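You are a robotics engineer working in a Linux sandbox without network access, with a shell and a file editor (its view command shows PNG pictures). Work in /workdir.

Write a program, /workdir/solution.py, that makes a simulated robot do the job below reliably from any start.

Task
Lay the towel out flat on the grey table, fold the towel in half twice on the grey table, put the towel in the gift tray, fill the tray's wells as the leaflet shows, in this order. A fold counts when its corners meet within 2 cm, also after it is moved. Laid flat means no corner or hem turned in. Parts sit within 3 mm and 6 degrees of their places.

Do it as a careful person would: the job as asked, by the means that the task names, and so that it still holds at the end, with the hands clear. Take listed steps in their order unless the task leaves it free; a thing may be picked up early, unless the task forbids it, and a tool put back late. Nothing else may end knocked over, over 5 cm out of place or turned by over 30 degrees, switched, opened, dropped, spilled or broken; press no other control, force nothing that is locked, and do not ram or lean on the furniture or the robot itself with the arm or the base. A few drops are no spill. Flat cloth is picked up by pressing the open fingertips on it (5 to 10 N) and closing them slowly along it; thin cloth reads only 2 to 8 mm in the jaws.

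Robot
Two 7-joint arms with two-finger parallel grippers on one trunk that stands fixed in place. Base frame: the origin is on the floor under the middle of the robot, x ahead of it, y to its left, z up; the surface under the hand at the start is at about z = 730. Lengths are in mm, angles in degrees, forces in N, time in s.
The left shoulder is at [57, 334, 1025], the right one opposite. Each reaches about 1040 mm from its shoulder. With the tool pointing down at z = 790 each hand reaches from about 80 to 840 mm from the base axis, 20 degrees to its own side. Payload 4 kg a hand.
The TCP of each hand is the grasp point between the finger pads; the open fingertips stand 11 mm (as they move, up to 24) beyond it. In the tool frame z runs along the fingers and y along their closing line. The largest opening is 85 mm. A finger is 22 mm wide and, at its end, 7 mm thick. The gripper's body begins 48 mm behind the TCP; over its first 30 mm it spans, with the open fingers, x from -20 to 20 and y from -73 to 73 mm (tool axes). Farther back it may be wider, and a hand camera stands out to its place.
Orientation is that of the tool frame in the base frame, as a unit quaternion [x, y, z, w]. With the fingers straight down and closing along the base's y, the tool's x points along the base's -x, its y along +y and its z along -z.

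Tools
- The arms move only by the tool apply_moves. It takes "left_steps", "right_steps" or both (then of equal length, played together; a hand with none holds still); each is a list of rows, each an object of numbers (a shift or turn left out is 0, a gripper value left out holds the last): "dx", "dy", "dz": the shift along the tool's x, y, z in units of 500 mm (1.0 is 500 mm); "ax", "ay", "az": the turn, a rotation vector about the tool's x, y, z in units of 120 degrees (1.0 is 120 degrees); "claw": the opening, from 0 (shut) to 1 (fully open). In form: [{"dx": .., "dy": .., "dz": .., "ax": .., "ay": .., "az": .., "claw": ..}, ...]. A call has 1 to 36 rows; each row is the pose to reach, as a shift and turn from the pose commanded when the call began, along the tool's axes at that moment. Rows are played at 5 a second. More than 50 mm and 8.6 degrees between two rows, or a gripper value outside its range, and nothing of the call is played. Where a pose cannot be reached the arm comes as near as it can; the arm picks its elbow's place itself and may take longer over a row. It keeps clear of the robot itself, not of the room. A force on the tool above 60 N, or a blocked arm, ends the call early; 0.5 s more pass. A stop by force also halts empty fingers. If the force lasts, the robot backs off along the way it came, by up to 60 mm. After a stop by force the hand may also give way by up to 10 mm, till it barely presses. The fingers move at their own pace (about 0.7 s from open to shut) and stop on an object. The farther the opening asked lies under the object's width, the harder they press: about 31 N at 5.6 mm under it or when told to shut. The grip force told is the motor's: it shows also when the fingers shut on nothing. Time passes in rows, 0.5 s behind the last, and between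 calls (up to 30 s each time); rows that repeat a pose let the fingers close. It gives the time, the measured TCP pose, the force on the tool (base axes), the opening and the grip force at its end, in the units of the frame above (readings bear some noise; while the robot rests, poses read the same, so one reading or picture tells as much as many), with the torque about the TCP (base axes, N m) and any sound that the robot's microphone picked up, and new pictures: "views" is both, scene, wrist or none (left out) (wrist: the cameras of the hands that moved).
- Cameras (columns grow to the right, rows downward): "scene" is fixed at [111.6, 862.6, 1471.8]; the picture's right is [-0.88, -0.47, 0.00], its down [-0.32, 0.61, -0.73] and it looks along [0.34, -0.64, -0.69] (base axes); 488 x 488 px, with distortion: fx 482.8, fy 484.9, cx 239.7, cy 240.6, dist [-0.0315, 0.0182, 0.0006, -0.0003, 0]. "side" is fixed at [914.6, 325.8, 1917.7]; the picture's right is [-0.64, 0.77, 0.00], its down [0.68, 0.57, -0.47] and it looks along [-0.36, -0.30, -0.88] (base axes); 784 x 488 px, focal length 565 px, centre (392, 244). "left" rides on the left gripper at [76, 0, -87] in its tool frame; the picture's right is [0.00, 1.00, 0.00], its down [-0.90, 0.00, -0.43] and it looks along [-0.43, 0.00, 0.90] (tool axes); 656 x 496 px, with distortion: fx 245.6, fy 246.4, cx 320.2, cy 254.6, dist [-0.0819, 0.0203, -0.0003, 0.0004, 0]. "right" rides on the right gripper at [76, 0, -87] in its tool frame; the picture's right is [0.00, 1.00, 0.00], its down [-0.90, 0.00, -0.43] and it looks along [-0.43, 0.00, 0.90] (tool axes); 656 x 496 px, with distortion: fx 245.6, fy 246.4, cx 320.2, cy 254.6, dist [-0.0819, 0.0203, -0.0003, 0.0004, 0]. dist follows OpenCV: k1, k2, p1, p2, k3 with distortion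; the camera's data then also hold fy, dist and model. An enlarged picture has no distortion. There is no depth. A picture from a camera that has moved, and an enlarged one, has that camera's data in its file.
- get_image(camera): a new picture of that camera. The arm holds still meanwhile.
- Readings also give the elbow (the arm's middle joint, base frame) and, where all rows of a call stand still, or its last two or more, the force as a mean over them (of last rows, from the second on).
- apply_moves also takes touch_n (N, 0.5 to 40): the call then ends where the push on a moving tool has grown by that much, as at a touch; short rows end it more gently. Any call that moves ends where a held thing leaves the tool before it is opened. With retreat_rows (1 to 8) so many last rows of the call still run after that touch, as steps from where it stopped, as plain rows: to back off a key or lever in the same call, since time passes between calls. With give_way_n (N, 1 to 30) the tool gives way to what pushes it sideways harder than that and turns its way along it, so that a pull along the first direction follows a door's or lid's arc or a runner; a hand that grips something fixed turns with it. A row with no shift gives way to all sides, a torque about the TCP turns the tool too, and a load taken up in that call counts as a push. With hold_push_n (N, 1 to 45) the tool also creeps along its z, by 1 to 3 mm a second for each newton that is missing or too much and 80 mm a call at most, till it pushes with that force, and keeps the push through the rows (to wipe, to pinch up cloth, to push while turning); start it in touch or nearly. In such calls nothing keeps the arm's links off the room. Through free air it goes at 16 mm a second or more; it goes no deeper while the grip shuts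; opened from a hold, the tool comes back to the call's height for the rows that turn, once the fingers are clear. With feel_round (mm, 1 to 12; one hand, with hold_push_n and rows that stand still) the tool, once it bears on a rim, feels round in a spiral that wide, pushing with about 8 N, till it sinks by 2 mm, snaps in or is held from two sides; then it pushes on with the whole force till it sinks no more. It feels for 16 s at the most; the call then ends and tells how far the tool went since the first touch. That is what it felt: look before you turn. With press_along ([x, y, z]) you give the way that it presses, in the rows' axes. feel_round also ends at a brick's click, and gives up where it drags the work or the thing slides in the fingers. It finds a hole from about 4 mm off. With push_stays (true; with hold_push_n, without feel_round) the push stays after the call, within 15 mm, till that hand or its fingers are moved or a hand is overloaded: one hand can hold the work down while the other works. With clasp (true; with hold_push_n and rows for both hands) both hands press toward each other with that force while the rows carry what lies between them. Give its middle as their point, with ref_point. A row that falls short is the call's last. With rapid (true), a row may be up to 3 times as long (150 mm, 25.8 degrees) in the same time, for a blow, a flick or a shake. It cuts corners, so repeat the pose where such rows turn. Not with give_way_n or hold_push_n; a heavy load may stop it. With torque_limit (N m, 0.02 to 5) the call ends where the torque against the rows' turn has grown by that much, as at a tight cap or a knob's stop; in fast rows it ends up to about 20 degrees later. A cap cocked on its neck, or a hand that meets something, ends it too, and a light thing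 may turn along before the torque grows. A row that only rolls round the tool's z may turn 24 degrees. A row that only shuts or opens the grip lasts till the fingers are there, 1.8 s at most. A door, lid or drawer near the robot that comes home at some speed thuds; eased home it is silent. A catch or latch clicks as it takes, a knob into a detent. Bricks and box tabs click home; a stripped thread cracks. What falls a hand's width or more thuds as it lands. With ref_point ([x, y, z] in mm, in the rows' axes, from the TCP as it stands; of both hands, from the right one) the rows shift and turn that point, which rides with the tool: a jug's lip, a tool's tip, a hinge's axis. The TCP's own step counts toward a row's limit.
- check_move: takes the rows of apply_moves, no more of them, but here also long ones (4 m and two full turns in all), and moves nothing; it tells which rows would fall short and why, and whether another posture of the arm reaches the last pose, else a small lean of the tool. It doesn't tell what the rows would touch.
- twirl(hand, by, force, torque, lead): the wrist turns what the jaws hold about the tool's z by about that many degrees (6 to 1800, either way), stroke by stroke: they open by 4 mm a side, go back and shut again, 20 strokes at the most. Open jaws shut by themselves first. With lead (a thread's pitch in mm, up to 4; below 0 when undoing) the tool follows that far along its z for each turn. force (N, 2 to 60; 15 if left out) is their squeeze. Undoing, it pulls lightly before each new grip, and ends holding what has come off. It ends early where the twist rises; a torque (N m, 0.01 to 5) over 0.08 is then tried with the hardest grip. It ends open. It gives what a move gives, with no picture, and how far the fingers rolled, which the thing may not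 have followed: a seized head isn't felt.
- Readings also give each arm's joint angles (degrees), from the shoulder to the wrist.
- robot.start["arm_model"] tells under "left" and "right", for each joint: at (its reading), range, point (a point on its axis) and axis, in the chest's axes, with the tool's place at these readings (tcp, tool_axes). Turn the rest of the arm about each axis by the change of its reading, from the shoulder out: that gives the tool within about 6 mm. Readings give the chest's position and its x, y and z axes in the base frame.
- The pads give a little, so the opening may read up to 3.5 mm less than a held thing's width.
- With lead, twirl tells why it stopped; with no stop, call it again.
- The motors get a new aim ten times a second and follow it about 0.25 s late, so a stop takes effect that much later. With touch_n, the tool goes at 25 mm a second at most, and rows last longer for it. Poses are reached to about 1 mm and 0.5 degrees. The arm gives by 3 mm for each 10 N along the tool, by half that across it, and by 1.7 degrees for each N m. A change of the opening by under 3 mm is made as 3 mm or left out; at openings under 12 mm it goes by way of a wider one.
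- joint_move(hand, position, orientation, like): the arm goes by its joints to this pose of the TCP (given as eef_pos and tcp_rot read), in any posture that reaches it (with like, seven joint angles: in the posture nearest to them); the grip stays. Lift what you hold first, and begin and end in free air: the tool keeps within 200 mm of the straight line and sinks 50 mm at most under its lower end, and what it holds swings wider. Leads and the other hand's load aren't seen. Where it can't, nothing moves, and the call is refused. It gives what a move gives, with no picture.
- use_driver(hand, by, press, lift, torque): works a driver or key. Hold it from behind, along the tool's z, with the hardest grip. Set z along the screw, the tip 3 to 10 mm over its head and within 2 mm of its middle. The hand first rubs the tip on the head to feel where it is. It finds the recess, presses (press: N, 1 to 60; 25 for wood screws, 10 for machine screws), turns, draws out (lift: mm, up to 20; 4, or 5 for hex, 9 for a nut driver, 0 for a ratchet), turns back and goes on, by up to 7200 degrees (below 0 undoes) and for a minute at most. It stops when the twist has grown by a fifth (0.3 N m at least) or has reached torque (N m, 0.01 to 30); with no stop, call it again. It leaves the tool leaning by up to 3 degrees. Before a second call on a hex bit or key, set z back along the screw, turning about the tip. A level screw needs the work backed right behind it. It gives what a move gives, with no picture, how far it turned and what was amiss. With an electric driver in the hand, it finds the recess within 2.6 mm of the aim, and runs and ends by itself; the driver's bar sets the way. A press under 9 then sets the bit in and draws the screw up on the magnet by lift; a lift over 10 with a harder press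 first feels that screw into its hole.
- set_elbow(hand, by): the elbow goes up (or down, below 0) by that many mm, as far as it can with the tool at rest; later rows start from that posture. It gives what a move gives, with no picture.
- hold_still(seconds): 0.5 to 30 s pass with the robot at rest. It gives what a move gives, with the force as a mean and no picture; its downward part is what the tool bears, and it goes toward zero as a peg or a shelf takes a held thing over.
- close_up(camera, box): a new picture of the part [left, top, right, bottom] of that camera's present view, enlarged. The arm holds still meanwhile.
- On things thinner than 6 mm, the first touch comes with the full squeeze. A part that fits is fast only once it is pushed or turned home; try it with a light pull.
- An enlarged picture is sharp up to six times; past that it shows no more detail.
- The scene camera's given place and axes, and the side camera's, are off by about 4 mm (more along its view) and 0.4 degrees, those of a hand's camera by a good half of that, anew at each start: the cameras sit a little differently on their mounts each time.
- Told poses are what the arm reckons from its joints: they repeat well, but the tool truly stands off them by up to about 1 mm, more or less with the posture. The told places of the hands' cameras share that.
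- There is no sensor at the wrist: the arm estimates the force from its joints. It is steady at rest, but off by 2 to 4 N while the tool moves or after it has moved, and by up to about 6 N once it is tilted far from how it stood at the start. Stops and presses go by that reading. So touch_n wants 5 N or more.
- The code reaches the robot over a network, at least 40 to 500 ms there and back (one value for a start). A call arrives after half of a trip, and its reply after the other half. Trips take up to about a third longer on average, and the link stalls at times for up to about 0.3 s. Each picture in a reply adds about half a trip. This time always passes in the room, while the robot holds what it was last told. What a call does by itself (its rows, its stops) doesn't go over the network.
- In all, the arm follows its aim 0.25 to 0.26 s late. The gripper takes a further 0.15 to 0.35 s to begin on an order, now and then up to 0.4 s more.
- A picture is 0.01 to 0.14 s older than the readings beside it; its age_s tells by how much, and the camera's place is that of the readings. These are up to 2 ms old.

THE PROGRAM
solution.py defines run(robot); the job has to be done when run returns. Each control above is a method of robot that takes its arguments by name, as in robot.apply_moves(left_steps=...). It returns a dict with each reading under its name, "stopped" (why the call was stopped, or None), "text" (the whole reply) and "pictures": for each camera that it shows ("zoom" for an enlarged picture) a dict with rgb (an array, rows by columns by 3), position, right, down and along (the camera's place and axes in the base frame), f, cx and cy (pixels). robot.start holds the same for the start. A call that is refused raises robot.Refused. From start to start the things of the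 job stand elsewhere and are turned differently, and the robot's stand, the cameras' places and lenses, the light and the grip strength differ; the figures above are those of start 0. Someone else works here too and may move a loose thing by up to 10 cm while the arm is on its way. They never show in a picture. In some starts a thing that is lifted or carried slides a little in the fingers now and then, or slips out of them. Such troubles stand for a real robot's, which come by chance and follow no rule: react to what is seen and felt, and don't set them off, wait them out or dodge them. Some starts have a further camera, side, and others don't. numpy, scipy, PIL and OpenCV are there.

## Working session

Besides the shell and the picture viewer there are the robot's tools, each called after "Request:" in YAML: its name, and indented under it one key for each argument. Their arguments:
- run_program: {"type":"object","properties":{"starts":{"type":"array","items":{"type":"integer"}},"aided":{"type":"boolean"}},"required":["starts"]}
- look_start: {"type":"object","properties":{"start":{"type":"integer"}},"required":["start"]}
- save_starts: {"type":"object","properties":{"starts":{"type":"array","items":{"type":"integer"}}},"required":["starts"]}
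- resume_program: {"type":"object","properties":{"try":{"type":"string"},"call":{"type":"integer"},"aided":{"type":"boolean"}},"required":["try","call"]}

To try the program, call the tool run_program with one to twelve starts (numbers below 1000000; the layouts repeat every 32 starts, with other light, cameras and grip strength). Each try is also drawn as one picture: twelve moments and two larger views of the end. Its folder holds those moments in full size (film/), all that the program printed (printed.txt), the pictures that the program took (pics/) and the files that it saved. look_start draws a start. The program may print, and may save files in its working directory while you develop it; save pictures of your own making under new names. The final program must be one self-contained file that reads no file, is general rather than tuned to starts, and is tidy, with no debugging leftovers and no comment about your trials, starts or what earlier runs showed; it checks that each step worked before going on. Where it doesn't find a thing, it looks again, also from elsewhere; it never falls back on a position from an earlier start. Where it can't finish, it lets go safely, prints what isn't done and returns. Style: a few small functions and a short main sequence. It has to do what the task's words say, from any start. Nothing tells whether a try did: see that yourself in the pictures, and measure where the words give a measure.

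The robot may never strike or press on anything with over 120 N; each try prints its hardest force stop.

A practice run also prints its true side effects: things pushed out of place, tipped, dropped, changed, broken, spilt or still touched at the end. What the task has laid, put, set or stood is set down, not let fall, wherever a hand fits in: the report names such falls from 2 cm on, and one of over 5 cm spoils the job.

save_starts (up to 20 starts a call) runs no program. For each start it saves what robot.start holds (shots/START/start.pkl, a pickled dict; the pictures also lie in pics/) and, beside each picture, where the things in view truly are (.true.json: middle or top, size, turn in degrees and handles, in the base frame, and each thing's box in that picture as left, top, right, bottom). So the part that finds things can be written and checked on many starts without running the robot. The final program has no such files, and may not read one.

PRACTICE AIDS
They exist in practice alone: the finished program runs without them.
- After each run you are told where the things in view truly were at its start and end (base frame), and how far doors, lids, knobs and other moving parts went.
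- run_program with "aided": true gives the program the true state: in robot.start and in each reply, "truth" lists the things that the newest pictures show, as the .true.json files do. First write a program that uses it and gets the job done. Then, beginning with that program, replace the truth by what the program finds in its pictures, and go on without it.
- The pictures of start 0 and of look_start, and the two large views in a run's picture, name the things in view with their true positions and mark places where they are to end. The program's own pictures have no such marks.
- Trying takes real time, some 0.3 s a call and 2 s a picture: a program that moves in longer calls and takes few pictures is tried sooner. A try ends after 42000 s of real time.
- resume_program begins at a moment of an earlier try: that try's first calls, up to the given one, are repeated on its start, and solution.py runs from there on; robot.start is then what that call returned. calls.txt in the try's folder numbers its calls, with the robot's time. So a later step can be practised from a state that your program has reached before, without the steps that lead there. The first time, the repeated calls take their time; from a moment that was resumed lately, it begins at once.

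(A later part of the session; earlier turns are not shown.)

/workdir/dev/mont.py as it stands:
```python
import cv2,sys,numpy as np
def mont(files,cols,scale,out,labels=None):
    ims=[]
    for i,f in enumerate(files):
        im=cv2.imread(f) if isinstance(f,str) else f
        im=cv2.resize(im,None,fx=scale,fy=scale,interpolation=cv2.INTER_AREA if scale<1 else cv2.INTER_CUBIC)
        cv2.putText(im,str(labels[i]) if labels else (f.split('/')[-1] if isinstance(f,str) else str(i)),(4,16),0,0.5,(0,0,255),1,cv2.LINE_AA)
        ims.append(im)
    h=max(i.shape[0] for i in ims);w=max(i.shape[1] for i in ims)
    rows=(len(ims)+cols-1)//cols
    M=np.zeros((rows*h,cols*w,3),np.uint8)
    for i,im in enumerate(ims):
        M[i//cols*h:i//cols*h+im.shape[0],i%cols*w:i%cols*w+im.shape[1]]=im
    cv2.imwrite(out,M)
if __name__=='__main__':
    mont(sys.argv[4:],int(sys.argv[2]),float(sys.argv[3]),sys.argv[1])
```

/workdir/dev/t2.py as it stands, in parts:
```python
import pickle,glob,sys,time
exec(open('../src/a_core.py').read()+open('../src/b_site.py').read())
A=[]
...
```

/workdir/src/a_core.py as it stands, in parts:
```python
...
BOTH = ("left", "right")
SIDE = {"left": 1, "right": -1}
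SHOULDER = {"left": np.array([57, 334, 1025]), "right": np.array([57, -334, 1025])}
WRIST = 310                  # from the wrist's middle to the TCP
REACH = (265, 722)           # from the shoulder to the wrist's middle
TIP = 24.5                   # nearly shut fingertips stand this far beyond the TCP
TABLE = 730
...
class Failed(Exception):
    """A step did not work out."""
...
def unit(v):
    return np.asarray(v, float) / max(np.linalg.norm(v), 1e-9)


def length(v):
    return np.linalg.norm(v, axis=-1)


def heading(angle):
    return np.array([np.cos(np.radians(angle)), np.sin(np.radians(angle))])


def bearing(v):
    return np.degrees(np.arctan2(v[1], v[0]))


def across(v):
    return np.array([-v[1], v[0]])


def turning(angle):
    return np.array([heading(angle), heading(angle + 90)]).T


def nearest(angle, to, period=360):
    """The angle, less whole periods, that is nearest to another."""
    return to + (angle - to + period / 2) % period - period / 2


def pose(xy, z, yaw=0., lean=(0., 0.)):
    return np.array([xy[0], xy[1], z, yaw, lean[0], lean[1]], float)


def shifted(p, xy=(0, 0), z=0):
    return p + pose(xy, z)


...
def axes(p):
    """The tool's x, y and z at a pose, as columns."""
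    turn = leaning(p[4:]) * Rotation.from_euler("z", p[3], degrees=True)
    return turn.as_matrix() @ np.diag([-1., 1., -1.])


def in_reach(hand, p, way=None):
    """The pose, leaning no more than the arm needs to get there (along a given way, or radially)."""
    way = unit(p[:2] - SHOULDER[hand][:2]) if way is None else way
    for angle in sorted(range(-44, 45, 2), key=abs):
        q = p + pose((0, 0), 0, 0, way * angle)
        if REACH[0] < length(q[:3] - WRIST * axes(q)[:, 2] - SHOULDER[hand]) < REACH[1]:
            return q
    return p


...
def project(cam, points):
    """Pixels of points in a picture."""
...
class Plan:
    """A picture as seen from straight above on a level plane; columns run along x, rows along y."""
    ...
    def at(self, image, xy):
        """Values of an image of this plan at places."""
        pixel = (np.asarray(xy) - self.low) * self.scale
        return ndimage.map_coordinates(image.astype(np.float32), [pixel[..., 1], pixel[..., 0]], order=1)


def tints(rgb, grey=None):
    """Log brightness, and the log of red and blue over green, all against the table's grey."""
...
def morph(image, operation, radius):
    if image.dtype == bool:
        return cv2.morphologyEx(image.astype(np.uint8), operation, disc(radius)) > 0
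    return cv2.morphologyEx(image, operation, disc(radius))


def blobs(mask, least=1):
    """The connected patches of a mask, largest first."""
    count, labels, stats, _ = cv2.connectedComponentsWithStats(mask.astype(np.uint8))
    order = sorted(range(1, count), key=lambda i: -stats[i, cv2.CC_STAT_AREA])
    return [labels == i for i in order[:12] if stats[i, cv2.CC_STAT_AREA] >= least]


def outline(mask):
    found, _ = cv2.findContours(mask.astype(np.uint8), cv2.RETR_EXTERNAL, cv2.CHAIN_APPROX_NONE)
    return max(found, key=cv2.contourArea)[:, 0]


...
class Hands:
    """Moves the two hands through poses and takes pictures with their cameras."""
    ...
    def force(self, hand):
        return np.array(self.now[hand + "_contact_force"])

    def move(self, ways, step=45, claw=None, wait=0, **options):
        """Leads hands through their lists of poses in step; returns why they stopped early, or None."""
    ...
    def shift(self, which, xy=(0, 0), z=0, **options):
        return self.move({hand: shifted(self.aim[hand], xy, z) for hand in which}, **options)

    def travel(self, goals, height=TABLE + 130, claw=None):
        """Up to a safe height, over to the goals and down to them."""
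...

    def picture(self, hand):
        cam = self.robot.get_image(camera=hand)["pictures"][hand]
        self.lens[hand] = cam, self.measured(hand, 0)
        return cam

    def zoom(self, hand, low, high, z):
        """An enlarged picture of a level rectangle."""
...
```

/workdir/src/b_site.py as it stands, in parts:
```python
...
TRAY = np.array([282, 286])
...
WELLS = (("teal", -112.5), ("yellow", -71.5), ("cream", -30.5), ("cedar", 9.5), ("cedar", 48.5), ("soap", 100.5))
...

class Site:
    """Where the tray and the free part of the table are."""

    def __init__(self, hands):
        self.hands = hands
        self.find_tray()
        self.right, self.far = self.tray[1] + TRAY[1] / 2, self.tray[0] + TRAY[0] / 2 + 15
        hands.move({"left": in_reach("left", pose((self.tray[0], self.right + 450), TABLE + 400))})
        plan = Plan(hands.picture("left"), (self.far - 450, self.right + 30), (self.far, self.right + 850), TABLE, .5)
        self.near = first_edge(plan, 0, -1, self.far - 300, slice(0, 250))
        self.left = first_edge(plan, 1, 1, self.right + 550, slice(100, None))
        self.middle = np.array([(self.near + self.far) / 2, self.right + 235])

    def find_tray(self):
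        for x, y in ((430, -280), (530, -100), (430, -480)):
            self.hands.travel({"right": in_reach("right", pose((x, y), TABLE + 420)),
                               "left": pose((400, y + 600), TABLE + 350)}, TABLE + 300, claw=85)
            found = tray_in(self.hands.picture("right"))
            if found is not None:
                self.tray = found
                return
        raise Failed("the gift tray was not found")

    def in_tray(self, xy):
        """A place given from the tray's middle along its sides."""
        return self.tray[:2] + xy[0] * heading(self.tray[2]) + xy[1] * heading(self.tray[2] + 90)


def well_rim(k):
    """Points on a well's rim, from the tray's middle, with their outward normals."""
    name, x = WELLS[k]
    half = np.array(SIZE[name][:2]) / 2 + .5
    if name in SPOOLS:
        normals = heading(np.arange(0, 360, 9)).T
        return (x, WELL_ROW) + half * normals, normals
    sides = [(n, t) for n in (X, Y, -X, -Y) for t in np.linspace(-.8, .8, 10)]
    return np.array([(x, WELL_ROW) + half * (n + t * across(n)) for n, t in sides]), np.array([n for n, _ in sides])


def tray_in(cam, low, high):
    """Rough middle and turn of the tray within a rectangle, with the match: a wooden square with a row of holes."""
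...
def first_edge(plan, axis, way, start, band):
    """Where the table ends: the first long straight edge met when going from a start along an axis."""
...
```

```bash
cd /workdir/src; python3 - <<'E'
s=open('a_core.py').read()
s=s.replace('''        if REACH[0] < length(q[:3] - WRIST * axes(q)[:, 2] - SHOULDER[hand]) < REACH[1]:
            return q
    return p
''','''        wrist = q[:3] - WRIST * axes(q)[:, 2] - SHOULDER[hand]
        if length(wrist[:2]) > REACH[0] and length(wrist) < REACH[1]:
            return q
    return p


def easy_yaw(hand, xy):
    """The yaw in the middle of the wrist's range, with the camera facing away from the shoulder."""
    return bearing(xy[:2] - SHOULDER[hand][:2]) + 180 * SIDE[hand]
''')
s=s.replace('''    def picture(self, hand):''','''    def look(self, hand, low, high, height, z=TABLE):
        """An enlarged picture of a rectangle from a camera this high; the other hand stands aside."""
        middle, other = (np.asarray(low) + high) / 2, BOTH[hand == "left"]
        goals = {hand: in_reach(hand, pose(middle + (.15 * height - 76) * X, TABLE + height - 87, 180 * SIDE[hand]))}
        if (self.aim[other][1] - middle[1]) * SIDE[other] < 380:
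            aside = np.array([380, middle[1] + 400 * SIDE[other]])
            goals[other] = in_reach(other, pose(aside, TABLE + 260, 180 * SIDE[other]))
        self.travel(goals, claw=85)
        return self.zoom(hand, low, high, z)

    def picture(self, hand):''')
open('a_core.py','w').write(s)
s=open('b_site.py').read()
a=s.index('class Site'); b=s.index('def well_rim')
s=s[:a]+'''class Site:
    """Where the tray and the free part of the table beside it are."""

    def __init__(self, hands):
        for x, y in ((480, -300), (560, -80), (480, -520)):
            hands.travel({"right": in_reach("right", pose((x, y), TABLE + 400, -180)),
                          "left": in_reach("left", pose((440, y + 620), TABLE + 400, 180))}, TABLE + 300, claw=85)
            match, self.tray = tray_in(hands.picture("right"), (120, -980), (900, 330))
            if match > 1.1:
                break
        else:
            raise Failed("the gift tray was not found")
        self.right, self.far = self.tray[1] + TRAY[1] / 2, self.tray[0] + TRAY[0] / 2 + 15
        hands.move({"left": in_reach("left", pose((self.tray[0], self.right + 450), TABLE + 400, 180))})
        plan = Plan(hands.picture("left"), (self.far - 430, self.right + 30), (self.far, self.right + 850), TABLE, .5)
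        self.near = first_edge(plan, 0, -1, self.far - 300, slice(0, 250))
        self.left = first_edge(plan, 1, 1, self.right + 600, slice(70, None))
        self.middle = np.array([(self.near + self.far) / 2, self.right + 245])

    def in_tray(self, xy):
        """A place given from the tray's middle along its sides."""
        return self.tray[:2] + turning(self.tray[2]) @ xy


'''+s[b:]
open('b_site.py','w').write(s)
E
cat > c_cloth.py <<'E'
# ---------------------------------------------------------------- seeing the towel

TOWEL = np.array([293, 410])
ON_CLOTH = TABLE + TIP       # the TCP's height where the fingertips bear lightly on one layer


class Towel:
    """The towel's outline on a level plane."""

    def __init__(self, cam, low, high, z=TABLE + 3):
        self.plan = Plan(cam, low, high, z)
        bright, red, blue = tints(self.plan.rgb)
        teal = morph((red < -.3) & (blue > -.25) & self.plan.seen, cv2.MORPH_OPEN, 1)
        bodies = blobs(morph(teal, cv2.MORPH_CLOSE, 11), 5000)
        if not bodies:
            raise Failed("the towel was not found")
        stripes = (morph(bright, cv2.MORPH_TOPHAT, 14) > .13) & (bright > .12) & (blue > -.35)
        mask = bodies[0] & teal | stripes & morph(bodies[0], cv2.MORPH_DILATE, 22)
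        mask = morph(morph(mask, cv2.MORPH_CLOSE, 3), cv2.MORPH_OPEN, 2) | morph(bodies[0], cv2.MORPH_ERODE, 4)
        self.mask = ndimage.binary_fill_holes(blobs(mask)[0])
        self.teal = teal & self.mask
        self.ring = self.plan.places(outline(self.mask))
        self.middle = self.plan.xy[self.mask].mean(0)
        self.area = self.mask.sum()

    def cover(self, xy):
        return self.plan.at(self.mask, xy).mean()

    def tips(self):
        hull = cv2.convexHull(self.ring.astype(np.float32))
        return cv2.approxPolyDP(hull, 5, True)[:, 0].astype(float)

    def box(self):
        """The smallest rectangle round the outline: middle, sides and the bearing of the side nearest to x."""
        turn = nearest(cv2.minAreaRect(self.ring.astype(np.float32))[2], 0, 90)
        local = self.ring @ turning(turn)
        return turning(turn) @ (local.min(0) + local.max(0)) / 2, np.ptp(local, axis=0), turn


def see_towel(hands, site):
    low, high = (site.near - 20, site.right - 50), (site.far + 30, site.right + 560)
    hand = "left" if site.middle[1] > 0 else "right"
    return Towel(hands.look(hand, low, high, 430), low, high)


# ---------------------------------------------------------------- handling the towel

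def facing_out(hand, xy, out):
    """The yaw that turns the camera outward and closes the fingers across that way, if the wrist allows."""
    yaw = nearest(bearing(-out), easy_yaw(hand, xy))
    return yaw if abs(yaw - easy_yaw(hand, xy)) < 160 else nearest(yaw, easy_yaw(hand, xy), 180)


def pair_of(first, second, z):
    """Poses for two hands at two places, the fingers closing across the line between them."""
    if first[1] < second[1]:
        first, second = second, first
    out = unit(first - second)
    return {hand: in_reach(hand, pose(xy, z, facing_out(hand, xy, way)), way)
            for hand, xy, way in (("left", first, out), ("right", second, -out))}


def pinch(hands, spots, opening=48):
    """Presses the fingertips on the cloth and shuts them; returns the hands that hold nothing."""
    hands.travel({hand: shifted(p, z=40) for hand, p in spots.items()}, claw=opening)
    hands.move({hand: [shifted(p, z=20), shifted(p, z=6), shifted(p, z=1), p] for hand, p in spots.items()},
               step=25, wait=1)
    hands.grip(spots, 0)
    return [hand for hand in spots if hands.width(hand) < 1]


def let_go(hands, which, opening=40):
    hands.move({hand: hands.aim[hand] for hand in which}, claw=opening)
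    hands.shift(which, z=70, step=25)


def best_tips(towel):
    """Two tips of the outline that are likely the ends of a long hem, or else far apart."""
    around = np.array([r * heading(a) for r in (15, 30, 45) for a in range(0, 360, 10)])

    def merit(pair):
        a, b = pair
        span = length(a - b)
        sharp = -sum(abs(towel.cover(tip + around) - .25) for tip in pair)
        side = (towel.plan.xy[towel.mask][::20] - a) @ across(unit(b - a))
        split = min(np.mean(side > 12), np.mean(side < -12))
        return -abs(span - TOWEL[1]) / 100 + 2 * sharp - 2 * split * (span > 330) + .3 * abs(unit(b - a)[1])

    return max(itertools.combinations(towel.tips(), 2), key=merit)


def spot_at(towel, tip, along, depth=0):
    """Where to pinch close to a tip so that both fingers bear on cloth."""
    patch = np.array([a * along + b * across(along) for a in range(-12, 13, 4) for b in range(-30, 31, 5)])
    near = [tip + (a, b) for a in range(-50, 51, 2) for b in range(-50, 51, 2) if depth <= np.hypot(a, b) < 36 + depth]
    return max(near, key=lambda xy: towel.cover(xy + patch) - .008 * length(xy - tip))


def take_tips(hands, towel):
    tips = sorted(best_tips(towel), key=lambda tip: -tip[1])
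    along, empty = unit(tips[0] - tips[1]), BOTH
    for depth, twist in ((0, 0), (20, 40), (25, -40)):
        spots = pair_of(*(spot_at(towel, tip, turning(twist) @ along, depth) for tip in tips), ON_CLOTH - 1.5)
        empty = pinch(hands, {hand: spots[hand] + pose((0, 0), 0, twist) for hand in empty})
        if not empty:
            return True
    return False


def side_by_side(hands, x, z, right, span, lean=0):
    """Poses of the two hands holding the cloth along y."""
    return {hand: in_reach(hand, pose((x, right + span * (hand == "left")), z,
                                      nearest(90, hands.aim[hand][3], 180), (lean, 0))) for hand in BOTH}


def together(*steps):
    return {hand: [step[hand] for step in steps] for hand in steps[0]}


def stretch(hands):
    """Parts the hands till the cloth is taut; returns their distance."""
    span = hands.aim["left"][1] - hands.aim["right"][1]
    hands.move({hand: shifted(hands.aim[hand], Y * SIDE[hand] * max(5, (500 - span) / 2)) for hand in BOTH},
               step=10, touch_n=6)
    return hands.aim["left"][1] - hands.aim["right"][1] - 8


def spread(hands, site, towel):
    """Lifts the towel by two tips, pulls it taut and lays it down, trailing; returns the way that it went along x."""
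    if not take_tips(hands, towel):
        let_go(hands, BOTH)
        return 0
    held = [hands.aim[hand][:2] for hand in BOTH]
    way = 1 if (towel.middle - held[0]) @ across(held[0] - held[1]) > 0 else -1
    span, end = length(held[0] - held[1]), site.far - 30 if way > 0 else site.near + 30
    hands.shift(BOTH, z=100, step=35)
    hands.move(side_by_side(hands, site.middle[0], TABLE + 370, site.middle[1] + 20 - span / 2, span), step=35)
    span = stretch(hands)
    right = max(site.right + 40, site.middle[1] - span / 2)
    hands.move(together(*(side_by_side(hands, end - way * back, ON_CLOTH + up, right, span) for back, up in
                          ((170, 345), (330, 320), (320, 285), (170, 145), (20, 15), (0, 3)))), step=30)
    let_go(hands, BOTH)
    return way


def drag(hands, first, second, by):
    """Slides the towel by pressing on two places."""
    spots = pair_of(first, second, ON_CLOTH)
    hands.travel({hand: shifted(p, z=30) for hand, p in spots.items()}, claw=30)
    hands.move({hand: [shifted(p, z=15), shifted(p, z=5), p, shifted(p, by), shifted(p, by, 15)]
                for hand, p in spots.items()}, step=15)


E
cat > e_parts.py <<'E'
# ---------------------------------------------------------------- handling the parts

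def survey(hands, site, wanted):
    """The loose parts on the table, looked for from more places till the wanted ones are there."""
    found = []
    mid, end = site.right + 470, site.left + 15
    views = [(x, y) for y in (mid, mid - 130, site.right + 150) for x in (site.near + 140, site.near + 420)]
    for x, y in views:
        low, high = np.array([x - 165, y - 200]), np.array([x + 165, min(end, y + 260)])
        hand = "left" if y > -150 else "right"
        for part in parts_in(hands.look(hand, low, high, 400), low, high):
            twin = next((old for old in found if length(old.xy - part.xy) < 20), None)
            if twin:
                twin.threads += part.threads
            elif part.xy[0] > site.near and part.xy[1] < site.left:
                found.append(part)
        names = [part.name for part in found]
        if all(names.count(name) >= wanted.count(name) for name in wanted):
            break
    return found


def grip_pose(hand, part, others, depth):
    """The grip from above that keeps the fingers farthest from other parts."""
    easy = easy_yaw(hand, part.xy)
    if part.kind == "spool":
        yaws = easy + np.arange(-90, 90, 15)
    else:
        turns = (0, 90) if part.size[0] == part.size[1] else (90 * (part.size[0] < part.size[1]),)
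        yaws = [nearest(part.turn + turn, easy, 180) for turn in turns]

    def placed(yaw):
        return in_reach(hand, pose(part.xy, TABLE + part.size[2] - depth + TIP, yaw), heading(yaw))

    def merit(yaw):
        fingers = [part.xy + side * 28 * heading(yaw + 90) for side in (1, -1)]
        room = min([60] + [length(other.xy - f) - max(other.size[:2]) / 2 for other in others for f in fingers])
        return min(room, 30) - abs(yaw - easy) / 20 - length(placed(yaw)[4:]) / 2

    p = placed(max(yaws, key=merit))
    return p + pose(-TIP * axes(p)[:2, 2], -TIP * (1 + axes(p)[2, 2]))


def pick(hands, hand, part, others, depth):
    """Looks at a part from just above it and grips it; returns the pose of the grip, or None."""
    for _ in range(4):
        hands.travel({hand: shifted(grip_pose(hand, part, others, depth), z=90)}, claw=85)
        low, high = part.xy - 70, part.xy + 70
        seen = [p for p in parts_in(hands.zoom(hand, low, high, TABLE + 25), low, high) if p.kind == part.kind]
        seen = min(seen, key=lambda p: length(p.xy - part.xy), default=None)
        if seen is None or length(seen.xy - part.xy) > 30:
            return None
        moved = length(seen.xy - part.xy)
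        part.xy, part.turn, part.size = seen.xy, seen.turn, seen.size
        if moved < 12:
            break
    width, goal = min(part.size[:2]), grip_pose(hand, part, others, depth)
    hands.move({hand: [shifted(goal, z=depth + 30), shifted(goal, z=depth + 10)]}, claw=width + 22)
    if not hands.move({hand: goal}, step=12):
        hands.move({hand: goal}, claw=width - 8, wait=1)
        if abs(hands.width(hand) - width + 1) < 4:
            return goal
    let_go(hands, [hand], width + 22)


def carry(hands, hand, part, others, xy, turn=None):
    """Stands a part somewhere else on the table."""
    grip = pick(hands, hand, part, others, 28)
    if grip is None:
        return False
    yaw = grip[3] + bearing(xy - SHOULDER[hand][:2]) - bearing(part.xy - SHOULDER[hand][:2])
    if turn is not None:
        yaw = nearest(grip[3] + turn - part.turn, easy_yaw(hand, xy), 180)
    spin = turning(yaw - grip[3])
    goal = pose(xy + spin @ (grip[:2] - part.xy), grip[2], yaw, spin @ grip[4:])
    stopped = hands.move({hand: [shifted(grip, z=20), shifted(grip, z=62), shifted(goal, z=62), shifted(goal, z=20),
                                 shifted(goal, z=6), shifted(goal, z=.5)]}, wait=1)
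    let_go(hands, [hand], min(part.size[:2]) + 20)
    part.xy, part.turn = xy, part.turn + yaw - grip[3]
    return not stopped


def in_the_way(site, xy):
    return xy[1] < site.right + 560 and xy[0] < site.far + 70


def clear_room(hands, site):
    """Stands the parts aside that are where the towel is to lie."""
    parts = survey(hands, site, [name for name, _ in WELLS])
    for _ in range(12):
        part = next((p for p in parts if in_the_way(site, p.xy)), None)
        if part is None:
            return
        others = [p for p in parts if p is not part]
        places = [np.array([x, y]) for x in np.arange(site.near + 50, site.near + 560, 15)
                  for y in np.arange(site.right + 380, site.left - 45, 15)]
        places = [xy for xy in places if not in_the_way(site, xy - 20) and 290 < length(xy - SHOULDER["left"][:2]) < 700]
        xy = max(places, key=lambda xy: min([80] + [length(xy - p.xy) for p in others]) - length(xy - part.xy) / 30)
        if not carry(hands, "left", part, others, xy):
            parts = survey(hands, site, [name for name, _ in WELLS])
    raise Failed("no room was made for the towel")


E
cat > ../dev/dbg.py <<'E'
# ---- debug wrapper (never part of the final program)
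import pickle, time, functools
class D: n=0; robot=None; hands=None; truth=None; t0=time.time(); tag=''
def log(*a):
    with open('log.txt','a') as f: print('%5.0f'%(D.hands.now['clock'] if D.hands else 0),*[np.round(x,1).tolist() if isinstance(x,(np.ndarray,float,np.floating)) else x for x in a],file=f)
def true(name,cam='scene'):
    r=D.robot.get_image(camera=cam); return [t for t in r.get('truth') or [] if name in t['name']]
def ttowel(tag=''):
    t=[t for t in D.truth or [] if t['name']=='towel']
    if t: log('  TRUE',tag,np.array(t[0]['own_corners']).astype(int).tolist(),t[0]['lies_open'],t[0]['top_z']); return np.array(t[0]['own_corners'])
def snap(name,P=None,size=700,cam='side'):
    if P is None: r=D.robot.get_image(camera=cam); p=r['pictures'][cam]
    else:
        if not hasattr(D,cam): setattr(D,cam,D.robot.get_image(camera=cam)['pictures'][cam])
        c=getattr(D,cam); px=project(c,np.array(P,float)); H,W=c['rgb'].shape[:2]
        s=min(size*c['f']/((np.array(P)-c['position'])@c['along'])/2,W/2-1); sy=s*H/W
        x=np.clip(px[0],s,W-s-1);y=np.clip(px[1],sy,H-sy-1)
        r=D.robot.close_up(camera=cam,box=[int(v) for v in(x-s,y-sy,x+s,y+sy)]); p=r['pictures']['zoom']
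    D.truth=r.get('truth'); D.n+=1; cv2.imwrite('s%02d_%s.jpg'%(D.n,name),p['rgb'][...,::-1]); ttowel(name)
class Spy:
    def __init__(s,r): s.r=r; s.start=r.start; s.Refused=r.Refused; s.calls=0
    def __getattr__(s,k):
        f=getattr(s.r,k)
        def g(**a):
            r=f(**a); s.calls+=1
            if r.get('truth') and r.get('pictures'): D.truth=r['truth']
            if r.get('stopped'): log('  STOP',r['stopped'][:130],'at',np.array(r['left_eef_pos']),np.array(r['right_eef_pos']))
            return r
        return g
def keep(kind,**k):
    D.n+=1; name='s%02d_%s'%(D.n,kind); pickle.dump(dict(k,truth=D.truth),open(name+'.pkl','wb')); return name
def wrap(name,after):
    f=globals()[name]
    def g(*a,**k):
        r=f(*a,**k); after(r,*a,**k); return r
    globals()[name]=g
_hi=Hands.__init__
def _hinit(s,r): _hi(s,r); D.hands=s
Hands.__init__=_hinit
_ti=Towel.__init__
def _tinit(s,cam,*a,**k):
    name=keep('towel',cam=cam,args=a); _ti(s,cam,*a,**k); s.name=name
    im=s.plan.rgb[...,::-1].copy(); cv2.polylines(im,[outline(s.mask)],True,(0,0,255))
    c=ttowel(name+' call %d'%D.robot.calls)
    for i,q in enumerate(c if c is not None else []): cv2.circle(im,tuple(int(v) for v in q[:2]-s.plan.low),4,[(255,0,255),(0,255,255),(255,0,0),(0,255,0)][i],-1)
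    s.im=im; cv2.imwrite(name+'.jpg',im.transpose(1,0,2)); b=s.box(); log('  box',b[0],b[1],b[2],'area %.3f'%(s.area/293/410))
Towel.__init__=_tinit
def _tips(r,t):
    for q in r: cv2.circle(t.im,tuple(int(v) for v in q-t.plan.low),10,(0,0,255),2)
    cv2.imwrite(t.name+'.jpg',t.im.transpose(1,0,2))
wrap('best_tips',_tips)
wrap('pinch',lambda r,h,spots,*a,**k:log('pinch',*[x for n in spots for x in(n[0],spots[n][[0,1,3,4,5]],'w',h.width(n),'F',h.force(n)[2])]))
wrap('stretch',lambda r,h:log('stretch',r,h.force('left'),h.force('right'),h.width('left'),h.width('right')))
_pi=parts_in
def parts_in(cam,low,high):
    name=keep('parts',cam=cam,args=(low,high)); r=_pi(cam,low,high); o=[]
    T=[t for t in D.truth or [] if any(k in t['name'] for k in('spool','cedar','soap'))]
    for p in r:
        t=min(T,key=lambda t:length(p.xy-t['centre'][:2]),default=None)
        o.append('%s(%d,%d)'%(p.name,*p.xy)+('' if t is None else '[%s %.0f]'%(t['name'][:2],length(p.xy-t['centre'][:2]))))
    log(name,' '.join(o)); return r
wrap('pick',lambda r,h,hand,p,*a:log('pick',hand,p.name,r,h.width(hand)))
_run=run
def run(robot):
    D.robot=Spy(robot)
    try: _run(D.robot)
    finally: log('END real %.0f'%(time.time()-D.t0))
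E
cat > ../dev/build.sh <<'E'
#!/bin/bash
# build.sh main.py [nodebug]
cd /workdir; cat src/a_core.py src/b_site.py src/c_cloth.py src/d_seeparts.py src/e_parts.py $1 > solution.py
[ -z "$2" ] && cat dev/dbg.py >> solution.py
python3 -c "import ast;ast.parse(open('solution.py').read())"
E
chmod +x ../dev/build.sh
cat > ../dev/x1.py <<'E'
def run(robot):
    hands=Hands(robot); site=Site(hands); log('site',site.tray,site.near,site.far,site.right,site.left)
    clear_room(hands,site)
    for k in range(3):
        spread(hands,site,see_towel(hands,site))
    see_towel(hands,site)
E
cat > ../dev/tm.py <<'E'
import sys,glob,cv2,re
from mont import mont
run,pat,scale=sys.argv[1],sys.argv[2],float(sys.argv[3]); sl=eval('slice(%s)'%sys.argv[4]) if len(sys.argv)>4 else slice(None)
R=sorted(glob.glob(f'/workdir/runs/{run}_start*'),key=lambda d:int(d.split('start')[-1]))
if len(sys.argv)>5: R=[d for d in R if d.split('start')[-1] in sys.argv[5].split(',')]
F=[sorted(glob.glob(f'{d}/s*{pat}*.jpg'),key=lambda f:int(re.search(r'/s(\d+)',f)[1]))[sl] for d in R]; n=max(map(len,F)); import numpy as np
ims=[];lab=[]
for d,f in zip(R,F):
    for i in range(n):
        ims.append(f[i] if i<len(f) else np.zeros((10,10,3),np.uint8)); lab.append(d.split('start')[-1]+' '+f[i].split('/')[-1][:-4] if i<len(f) else '')
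cols=n if len(R)>1 else min(n,int(1600/610/scale))
while cols*2*610*scale<1650 and len(R)>1: cols*=2
mont(ims,cols,scale,'/workdir/dev/m.png',lab)
E
../dev/build.sh dev/x1.py
```

```text
(no output)
```

Request:
run_program:
  starts: [1,2,11,12,17,19]
  aided: true

```text
start 1: the program ran to its end; ended at 166 s after 77 calls; force stops 0; side effects: none; picture: runs/017_start1/film.png
truly, at the start (base frame, mm): towel middle [557.0, -58.0, 751.0], its own corners [[573.0, 53.0, 731.0], [525.0, -92.0, 731.0], [456.0, -161.0, 741.0], [654.0, -21.0, 731.0]], 20% lying open; grey table top [615.0, -45.0, 730.0], turned -90.0 degrees; gift tray top [475.0, -349.0, 735.0], turned -90.0 degrees; cedar block middle [347.0, 434.0, 752.0], turned 171.0 degrees; cedar block middle [622.0, 221.0, 752.0], turned 43.0 degrees; soap bar middle [709.0, 178.0, 752.0], turned -76.0 degrees; teal mending spool middle [532.0, 305.0, 753.0], turned -134.0 degrees; yellow mending spool middle [347.0, 288.0, 753.0], turned -57.0 degrees; cream mending spool middle [633.0, 308.0, 753.0], turned 132.0 degrees; gift tray middle [475.0, -375.0, 745.0], turned -90.0 degrees; gift tray leaflet middle [774.0, -142.0, 863.0], turned -79.0 degrees
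truly, at the end (base frame, mm): towel middle [342.0, 71.0, 736.0], its own corners [[326.0, 319.0, 739.0], [495.0, -7.0, 732.0], [299.0, -185.0, 742.0], [463.0, 151.0, 732.0]], 49% lying open; grey table top [615.0, -45.0, 730.0], turned -90.0 degrees; gift tray top [475.0, -349.0, 735.0], turned -90.0 degrees; cedar block middle [347.0, 434.0, 752.0], turned 171.0 degrees; cedar block middle [737.0, 266.0, 752.0], turned 48.0 degrees; soap bar middle [709.0, 178.0, 752.0], turned -76.0 degrees; teal mending spool middle [528.0, 356.0, 753.0], turned -128.0 degrees; yellow mending spool middle [348.0, 356.0, 753.0], turned -44.0 degrees; cream mending spool middle [633.0, 355.0, 753.0], turned 137.0 degrees; gift tray middle [475.0, -375.0, 745.0], turned -90.0 degrees; hand wheel middle [350.0, -660.0, 761.0], turned 90.0 degrees; stretcher middle [530.0, -632.0, 747.0], turned 0.0 degrees; loom beam middle [524.0, -690.0, 743.0], turned -90.0 degrees; thumb nut middle [350.0, -730.0, 736.0], turned -90.0 degrees; gift tray leaflet middle [774.0, -142.0, 863.0], turned -79.0 degrees

start 2: the program crashed; ended at 194 s after 244 calls; force stops 0; side effects: none; picture: runs/017_start2/film.png
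truly, at the start (base frame, mm): towel middle [548.0, 311.0, 758.0], its own corners [[507.0, 412.0, 740.0], [512.0, 295.0, 731.0], [506.0, 214.0, 732.0], [636.0, 366.0, 735.0]], 18% lying open; grey table top [665.0, 205.0, 730.0], turned -90.0 degrees; gift tray top [525.0, -99.0, 735.0], turned -90.0 degrees; cedar block middle [736.0, 401.0, 752.0], turned -174.0 degrees; cedar block middle [609.0, 543.0, 752.0], turned 125.0 degrees; soap bar middle [431.0, 669.0, 752.0], turned -126.0 degrees; teal mending spool middle [667.0, 510.0, 753.0], turned 28.0 degrees; yellow mending spool middle [651.0, 598.0, 753.0], turned 160.0 degrees; cream mending spool middle [449.0, 567.0, 753.0], turned 78.0 degrees; gift tray middle [525.0, -125.0, 745.0], turned -90.0 degrees
truly, at the end (base frame, mm): towel middle [548.0, 311.0, 758.0], its own corners [[507.0, 412.0, 740.0], [512.0, 295.0, 731.0], [506.0, 214.0, 732.0], [636.0, 366.0, 735.0]], 18% lying open; grey table top [665.0, 205.0, 730.0], turned -90.0 degrees; gift tray top [525.0, -99.0, 735.0], turned -90.0 degrees; cedar block middle [736.0, 401.0, 752.0], turned -174.0 degrees; cedar block middle [609.0, 543.0, 752.0], turned 125.0 degrees; soap bar middle [431.0, 669.0, 752.0], turned -126.0 degrees; teal mending spool middle [667.0, 510.0, 753.0], turned 28.0 degrees; yellow mending spool middle [651.0, 598.0, 753.0], turned 160.0 degrees; cream mending spool middle [449.0, 567.0, 753.0], turned 78.0 degrees; gift tray middle [525.0, -125.0, 745.0], turned -90.0 degrees; hand wheel middle [400.0, -410.0, 761.0], turned 90.0 degrees; stretcher middle [580.0, -382.0, 747.0], turned 0.0 degrees; thumb nut middle [400.0, -480.0, 736.0], turned -90.0 degrees; loom beam middle [574.0, -440.0, 743.0], turned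 -90.0 degrees; thumb nut middle [400.0, -540.0, 736.0], turned -90.0 degrees
Traceback (most recent call last):
  File "solution.py", line 765, in run
    try: _run(D.robot)
         ~~~~^^^^^^^^^
  File "solution.py", line 696, in run
    clear_room(hands,site)
    ~~~~~~~~~~^^^^^^^^^^^^
  File "solution.py", line 691, in clear_room
    raise Failed("no room was made for the towel")
<run_path>.Failed: no room was made for the towel

start 11: the program crashed; ended at 181 s after 156 calls; force stops 0; side effects: none; picture: runs/017_start11/film.png
truly, at the start (base frame, mm): towel middle [471.0, 316.0, 756.0], its own corners [[419.0, 425.0, 735.0], [435.0, 302.0, 731.0], [428.0, 191.0, 733.0], [506.0, 394.0, 736.0]], 20% lying open; grey table top [565.0, 305.0, 730.0], turned -90.0 degrees; gift tray top [425.0, 1.0, 735.0], turned -90.0 degrees; cedar block middle [458.0, 727.0, 752.0], turned -41.0 degrees; cedar block middle [310.0, 525.0, 752.0], turned -30.0 degrees; soap bar middle [491.0, 544.0, 752.0], turned -54.0 degrees; teal mending spool middle [300.0, 594.0, 753.0], turned 26.0 degrees; yellow mending spool middle [681.0, 698.0, 753.0], turned -70.0 degrees; cream mending spool middle [394.0, 652.0, 753.0], turned 168.0 degrees; gift tray middle [425.0, -25.0, 745.0], turned -90.0 degrees; gift tray leaflet middle [707.0, 217.0, 863.0], turned -86.0 degrees
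truly, at the end (base frame, mm): towel middle [471.0, 316.0, 756.0], its own corners [[419.0, 425.0, 735.0], [435.0, 302.0, 731.0], [428.0, 191.0, 733.0], [506.0, 394.0, 736.0]], 20% lying open; grey table top [565.0, 305.0, 730.0], turned -90.0 degrees; gift tray top [425.0, 1.0, 735.0], turned -90.0 degrees; cedar block middle [458.0, 727.0, 752.0], turned -41.0 degrees; cedar block middle [310.0, 525.0, 752.0], turned -30.0 degrees; soap bar middle [491.0, 544.0, 752.0], turned -54.0 degrees; teal mending spool middle [300.0, 594.0, 753.0], turned 26.0 degrees; yellow mending spool middle [681.0, 698.0, 753.0], turned -70.0 degrees; cream mending spool middle [394.0, 652.0, 753.0], turned 168.0 degrees; gift tray middle [425.0, -25.0, 745.0], turned -90.0 degrees; stretcher middle [480.0, -282.0, 747.0], turned 0.0 degrees; hand wheel middle [300.0, -310.0, 761.0], turned 90.0 degrees; loom beam middle [474.0, -340.0, 743.0], turned -90.0 degrees
Traceback (most recent call last):
  File "solution.py", line 765, in run
    try: _run(D.robot)
         ~~~~^^^^^^^^^
  File "solution.py", line 696, in run
    clear_room(hands,site)
    ~~~~~~~~~~^^^^^^^^^^^^
  File "solution.py", line 691, in clear_room
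    raise Failed("no room was made for the towel")
<run_path>.Failed: no room was made for the towel

start 12: the program crashed; ended at 247 s after 244 calls; force stops 0; side effects: none; picture: runs/017_start12/film.png
truly, at the start (base frame, mm): towel middle [399.0, -152.0, 751.0], its own corners [[354.0, -34.0, 731.0], [392.0, -148.0, 733.0], [337.0, -254.0, 736.0], [493.0, -93.0, 731.0]], 23% lying open; grey table top [515.0, -145.0, 730.0], turned -90.0 degrees; gift tray top [375.0, -449.0, 735.0], turned -90.0 degrees; cedar block middle [535.0, 218.0, 752.0], turned -171.0 degrees; cedar block middle [334.0, 240.0, 752.0], turned 19.0 degrees; soap bar middle [699.0, 83.0, 752.0], turned 82.0 degrees; teal mending spool middle [238.0, 108.0, 753.0], turned 129.0 degrees; yellow mending spool middle [597.0, 104.0, 753.0], turned 122.0 degrees; cream mending spool middle [407.0, 266.0, 753.0], turned -132.0 degrees; gift tray middle [375.0, -475.0, 745.0], turned -90.0 degrees; gift tray leaflet middle [684.0, -277.0, 863.0], turned -99.0 degrees
truly, at the end (base frame, mm): towel middle [399.0, -152.0, 751.0], its own corners [[354.0, -34.0, 731.0], [392.0, -148.0, 733.0], [337.0, -254.0, 736.0], [493.0, -93.0, 731.0]], 23% lying open; grey table top [515.0, -145.0, 730.0], turned -90.0 degrees; gift tray top [375.0, -449.0, 735.0], turned -90.0 degrees; cedar block middle [535.0, 218.0, 752.0], turned -171.0 degrees; cedar block middle [334.0, 240.0, 752.0], turned 19.0 degrees; soap bar middle [699.0, 83.0, 752.0], turned 82.0 degrees; teal mending spool middle [238.0, 108.0, 753.0], turned 129.0 degrees; yellow mending spool middle [597.0, 104.0, 753.0], turned 122.0 degrees; cream mending spool middle [407.0, 266.0, 753.0], turned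 -132.0 degrees; gift tray leaflet middle [684.0, -277.0, 863.0], turned -99.0 degrees
Traceback (most recent call last):
  File "solution.py", line 765, in run
    try: _run(D.robot)
         ~~~~^^^^^^^^^
  File "solution.py", line 696, in run
    clear_room(hands,site)
    ~~~~~~~~~~^^^^^^^^^^^^
  File "solution.py", line 691, in clear_room
    raise Failed("no room was made for the towel")
<run_path>.Failed: no room was made for the towel

start 17: the program crashed; ended at 226 s after 166 calls; force stops 0; side effects: none; picture: runs/017_start17/film.png
truly, at the start (base frame, mm): towel middle [421.0, -228.0, 754.0], its own corners [[349.0, -118.0, 741.0], [432.0, -259.0, 731.0], [356.0, -314.0, 736.0], [504.0, -179.0, 731.0]], 22% lying open; grey table top [565.0, -295.0, 730.0], turned -90.0 degrees; gift tray top [425.0, -599.0, 735.0], turned -90.0 degrees; cedar block middle [419.0, 82.0, 752.0], turned -85.0 degrees; cedar block middle [448.0, -58.0, 752.0], turned -79.0 degrees; soap bar middle [592.0, 45.0, 752.0], turned 70.0 degrees; teal mending spool middle [289.0, 107.0, 753.0], turned -164.0 degrees; yellow mending spool middle [480.0, 19.0, 753.0], turned 154.0 degrees; cream mending spool middle [301.0, -147.0, 753.0], turned -139.0 degrees; gift tray leaflet middle [733.0, -495.0, 863.0], turned -91.0 degrees; gift tray middle [425.0, -625.0, 745.0], turned -90.0 degrees
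truly, at the end (base frame, mm): towel middle [421.0, -228.0, 754.0], its own corners [[349.0, -118.0, 741.0], [432.0, -259.0, 731.0], [356.0, -314.0, 736.0], [504.0, -179.0, 731.0]], 22% lying open; grey table top [565.0, -295.0, 730.0], turned -90.0 degrees; gift tray top [425.0, -599.0, 735.0], turned -90.0 degrees; cedar block middle [419.0, 82.0, 752.0], turned -85.0 degrees; cedar block middle [448.0, -58.0, 752.0], turned -79.0 degrees; soap bar middle [592.0, 45.0, 752.0], turned 70.0 degrees; teal mending spool middle [289.0, 107.0, 753.0], turned -164.0 degrees; yellow mending spool middle [480.0, 19.0, 753.0], turned 154.0 degrees; cream mending spool middle [301.0, -147.0, 753.0], turned -139.0 degrees; gift tray leaflet middle [733.0, -495.0, 863.0], turned -91.0 degrees; gift tray middle [425.0, -625.0, 745.0], turned -90.0 degrees
Traceback (most recent call last):
  File "solution.py", line 765, in run
    try: _run(D.robot)
         ~~~~^^^^^^^^^
  File "solution.py", line 696, in run
    clear_room(hands,site)
    ~~~~~~~~~~^^^^^^^^^^^^
  File "solution.py", line 691, in clear_room
    raise Failed("no room was made for the towel")
<run_path>.Failed: no room was made for the towel

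start 19: the program ran to its end; ended at 161 s after 69 calls; force stops 0; side effects: none; picture: runs/017_start19/film.png
truly, at the start (base frame, mm): towel middle [655.0, 48.0, 754.0], its own corners [[632.0, 175.0, 731.0], [611.0, 33.0, 731.0], [566.0, -81.0, 736.0], [753.0, 91.0, 749.0]], 21% lying open; grey table top [715.0, 55.0, 730.0], turned -90.0 degrees; gift tray top [575.0, -249.0, 735.0], turned -90.0 degrees; cedar block middle [525.0, 372.0, 752.0], turned -154.0 degrees; cedar block middle [676.0, 504.0, 752.0], turned -70.0 degrees; soap bar middle [816.0, 382.0, 752.0], turned -81.0 degrees; teal mending spool middle [703.0, 414.0, 753.0], turned 175.0 degrees; yellow mending spool middle [493.0, 306.0, 753.0], turned -145.0 degrees; cream mending spool middle [536.0, 515.0, 753.0], turned -84.0 degrees; gift tray middle [575.0, -275.0, 745.0], turned -90.0 degrees; gift tray leaflet middle [883.0, -95.0, 863.0], turned -77.0 degrees
truly, at the end (base frame, mm): towel middle [634.0, 109.0, 734.0], its own corners [[729.0, 322.0, 731.0], [705.0, -82.0, 749.0], [515.0, -107.0, 732.0], [497.0, 306.0, 731.0]], 77% lying open; grey table top [715.0, 55.0, 730.0], turned -90.0 degrees; gift tray top [575.0, -249.0, 735.0], turned -90.0 degrees; cedar block middle [600.0, 456.0, 752.0], turned -145.0 degrees; cedar block middle [676.0, 504.0, 752.0], turned -70.0 degrees; soap bar middle [816.0, 382.0, 752.0], turned -81.0 degrees; teal mending spool middle [734.0, 456.0, 753.0], turned 178.0 degrees; yellow mending spool middle [464.0, 456.0, 753.0], turned -125.0 degrees; cream mending spool middle [536.0, 515.0, 753.0], turned -84.0 degrees; gift tray middle [575.0, -275.0, 745.0], turned -90.0 degrees; hand wheel middle [450.0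, -560.0, 761.0], turned 90.0 degrees; stretcher middle [630.0, -532.0, 747.0], turned 0.0 degrees; thumb nut middle [450.0, -630.0, 736.0], turned -90.0 degrees
```

```bash
cd /workdir/dev; rm -f m.png; python3 tm.py 017 towel .6; cut -c1-220 ../runs/017_start1/log.txt
```

```text
    8 site [480.0, -378.0, 0.0] 282.0 636.0 -235.0 471.0
   10 s01_parts yellow(346,288)[ye 1] spool(533,305)[te 2] cedar(346,436)[ce 3]
   13 s02_parts cream(632,308)[cr 1] cedar(620,221)[ce 1] soap(708,176)[so 1]
   16 s03_parts yellow(346,290)[ye 3] teal(533,307)[te 3]
   19 s04_parts yellow(346,288)[ye 1]
   24 pick left yellow [346.8, 288.8, 772.5, 171.1, 0.0, 0.0] 29.9
   32 s05_parts teal(531,306)[te 1]
   37 pick left teal [531.6, 306.1, 772.5, 176.6, 0.0, 0.0] 29.9
   44 s06_parts cream(632,308)[cr 1]
   50 pick left cream [632.7, 308.5, 772.5, 177.5, 0.0, 0.0] 29.9
   57 s07_parts cedar(622,221)[ce 1]
   63 pick left cedar [622.5, 221.6, 770.5, 132.5, 0.0, 0.0] 28.1
   72   TRUE s08_towel call 44 [[573, 53, 731], [525, -92, 731], [456, -161, 741], [654, -21, 731]] 0.2 801.0
   72   box [535.6, -72.4] [175.1, 251.8] -41.7 area 0.177
   82 pinch l [554.0, 37.0, 252.2, 0.0, 0.0] w 3.6 F 10.7 r [488.0, -168.0, -287.8, 0.0, 0.0] w 6.5 F 10.1
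   86   STOP stopped in row 12 (right hand): the force on the tool changed by as much as was asked; the commanded pose now lies on the row's li at [459.0, 236.3, 1100.6] [458.3, -175.8, 1101.1]
   91 stretch 404.1 [-0.6, -3.2, 0.7] [0.7, 2.8, -0.3] 3.1 2.3
  105   TRUE s09_towel call 55 [[362, 243, 731], [506, 15, 732], [273, -156, 718], [496, 138, 731]] 0.5 780.0
  105   box [390.1, 56.5] [233.7, 413.9] -4.4 area 0.473
  114 pinch l [327.0, 243.0, 266.0, 0.0, 0.0] w 2.1 F 9.4 r [302.0, -111.0, -274.0, 0.0, 0.0] w 2.9 F 12.2
  118   STOP stopped in row 8 (right hand): the force on the tool changed by as much as was asked; the commanded pose now lies on the row's lin at [458.6, 268.2, 1100.4] [460.1, -207.2, 1099.2]
  121 stretch 467.4 [-1.7, -3.4, 0.3] [-0.1, 2.4, 0.5] 2.1 2.9
  133   TRUE s10_towel call 66 [[277, 254, 726], [496, -71, 732], [278, -246, 738], [462, 97, 732]] 0.5 756.0
  133   box [377.5, 0.5] [231.0, 499.0] 0.0 area 0.521
  146 pinch l [282.0, 200.0, 270.0, 0.0, 2.0] w 3.6 F 9.1 r [282.0, -213.0, -270.0, 0.0, -4.0] w 3.1 F 11.4
  150   STOP stopped in row 5 (right hand): the force on the tool changed by as much as was asked; the commanded pose now lies on the row's lin at [459.1, 266.5, 1100.6] [458.3, -206.2, 1100.1]
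  152 stretch 464.7 [-1.0, -3.4, 0.8] [-0.3, 2.4, 0.2] 3.6 3.1
  165   TRUE s11_towel call 77 [[326, 319, 739], [495, -7, 732], [299, -185, 742], [463, 151, 732]] 0.5 754.0
  165   box [386.5, 67.1] [215.6, 511.6] -1.0 area 0.496
  165 END real 412
```

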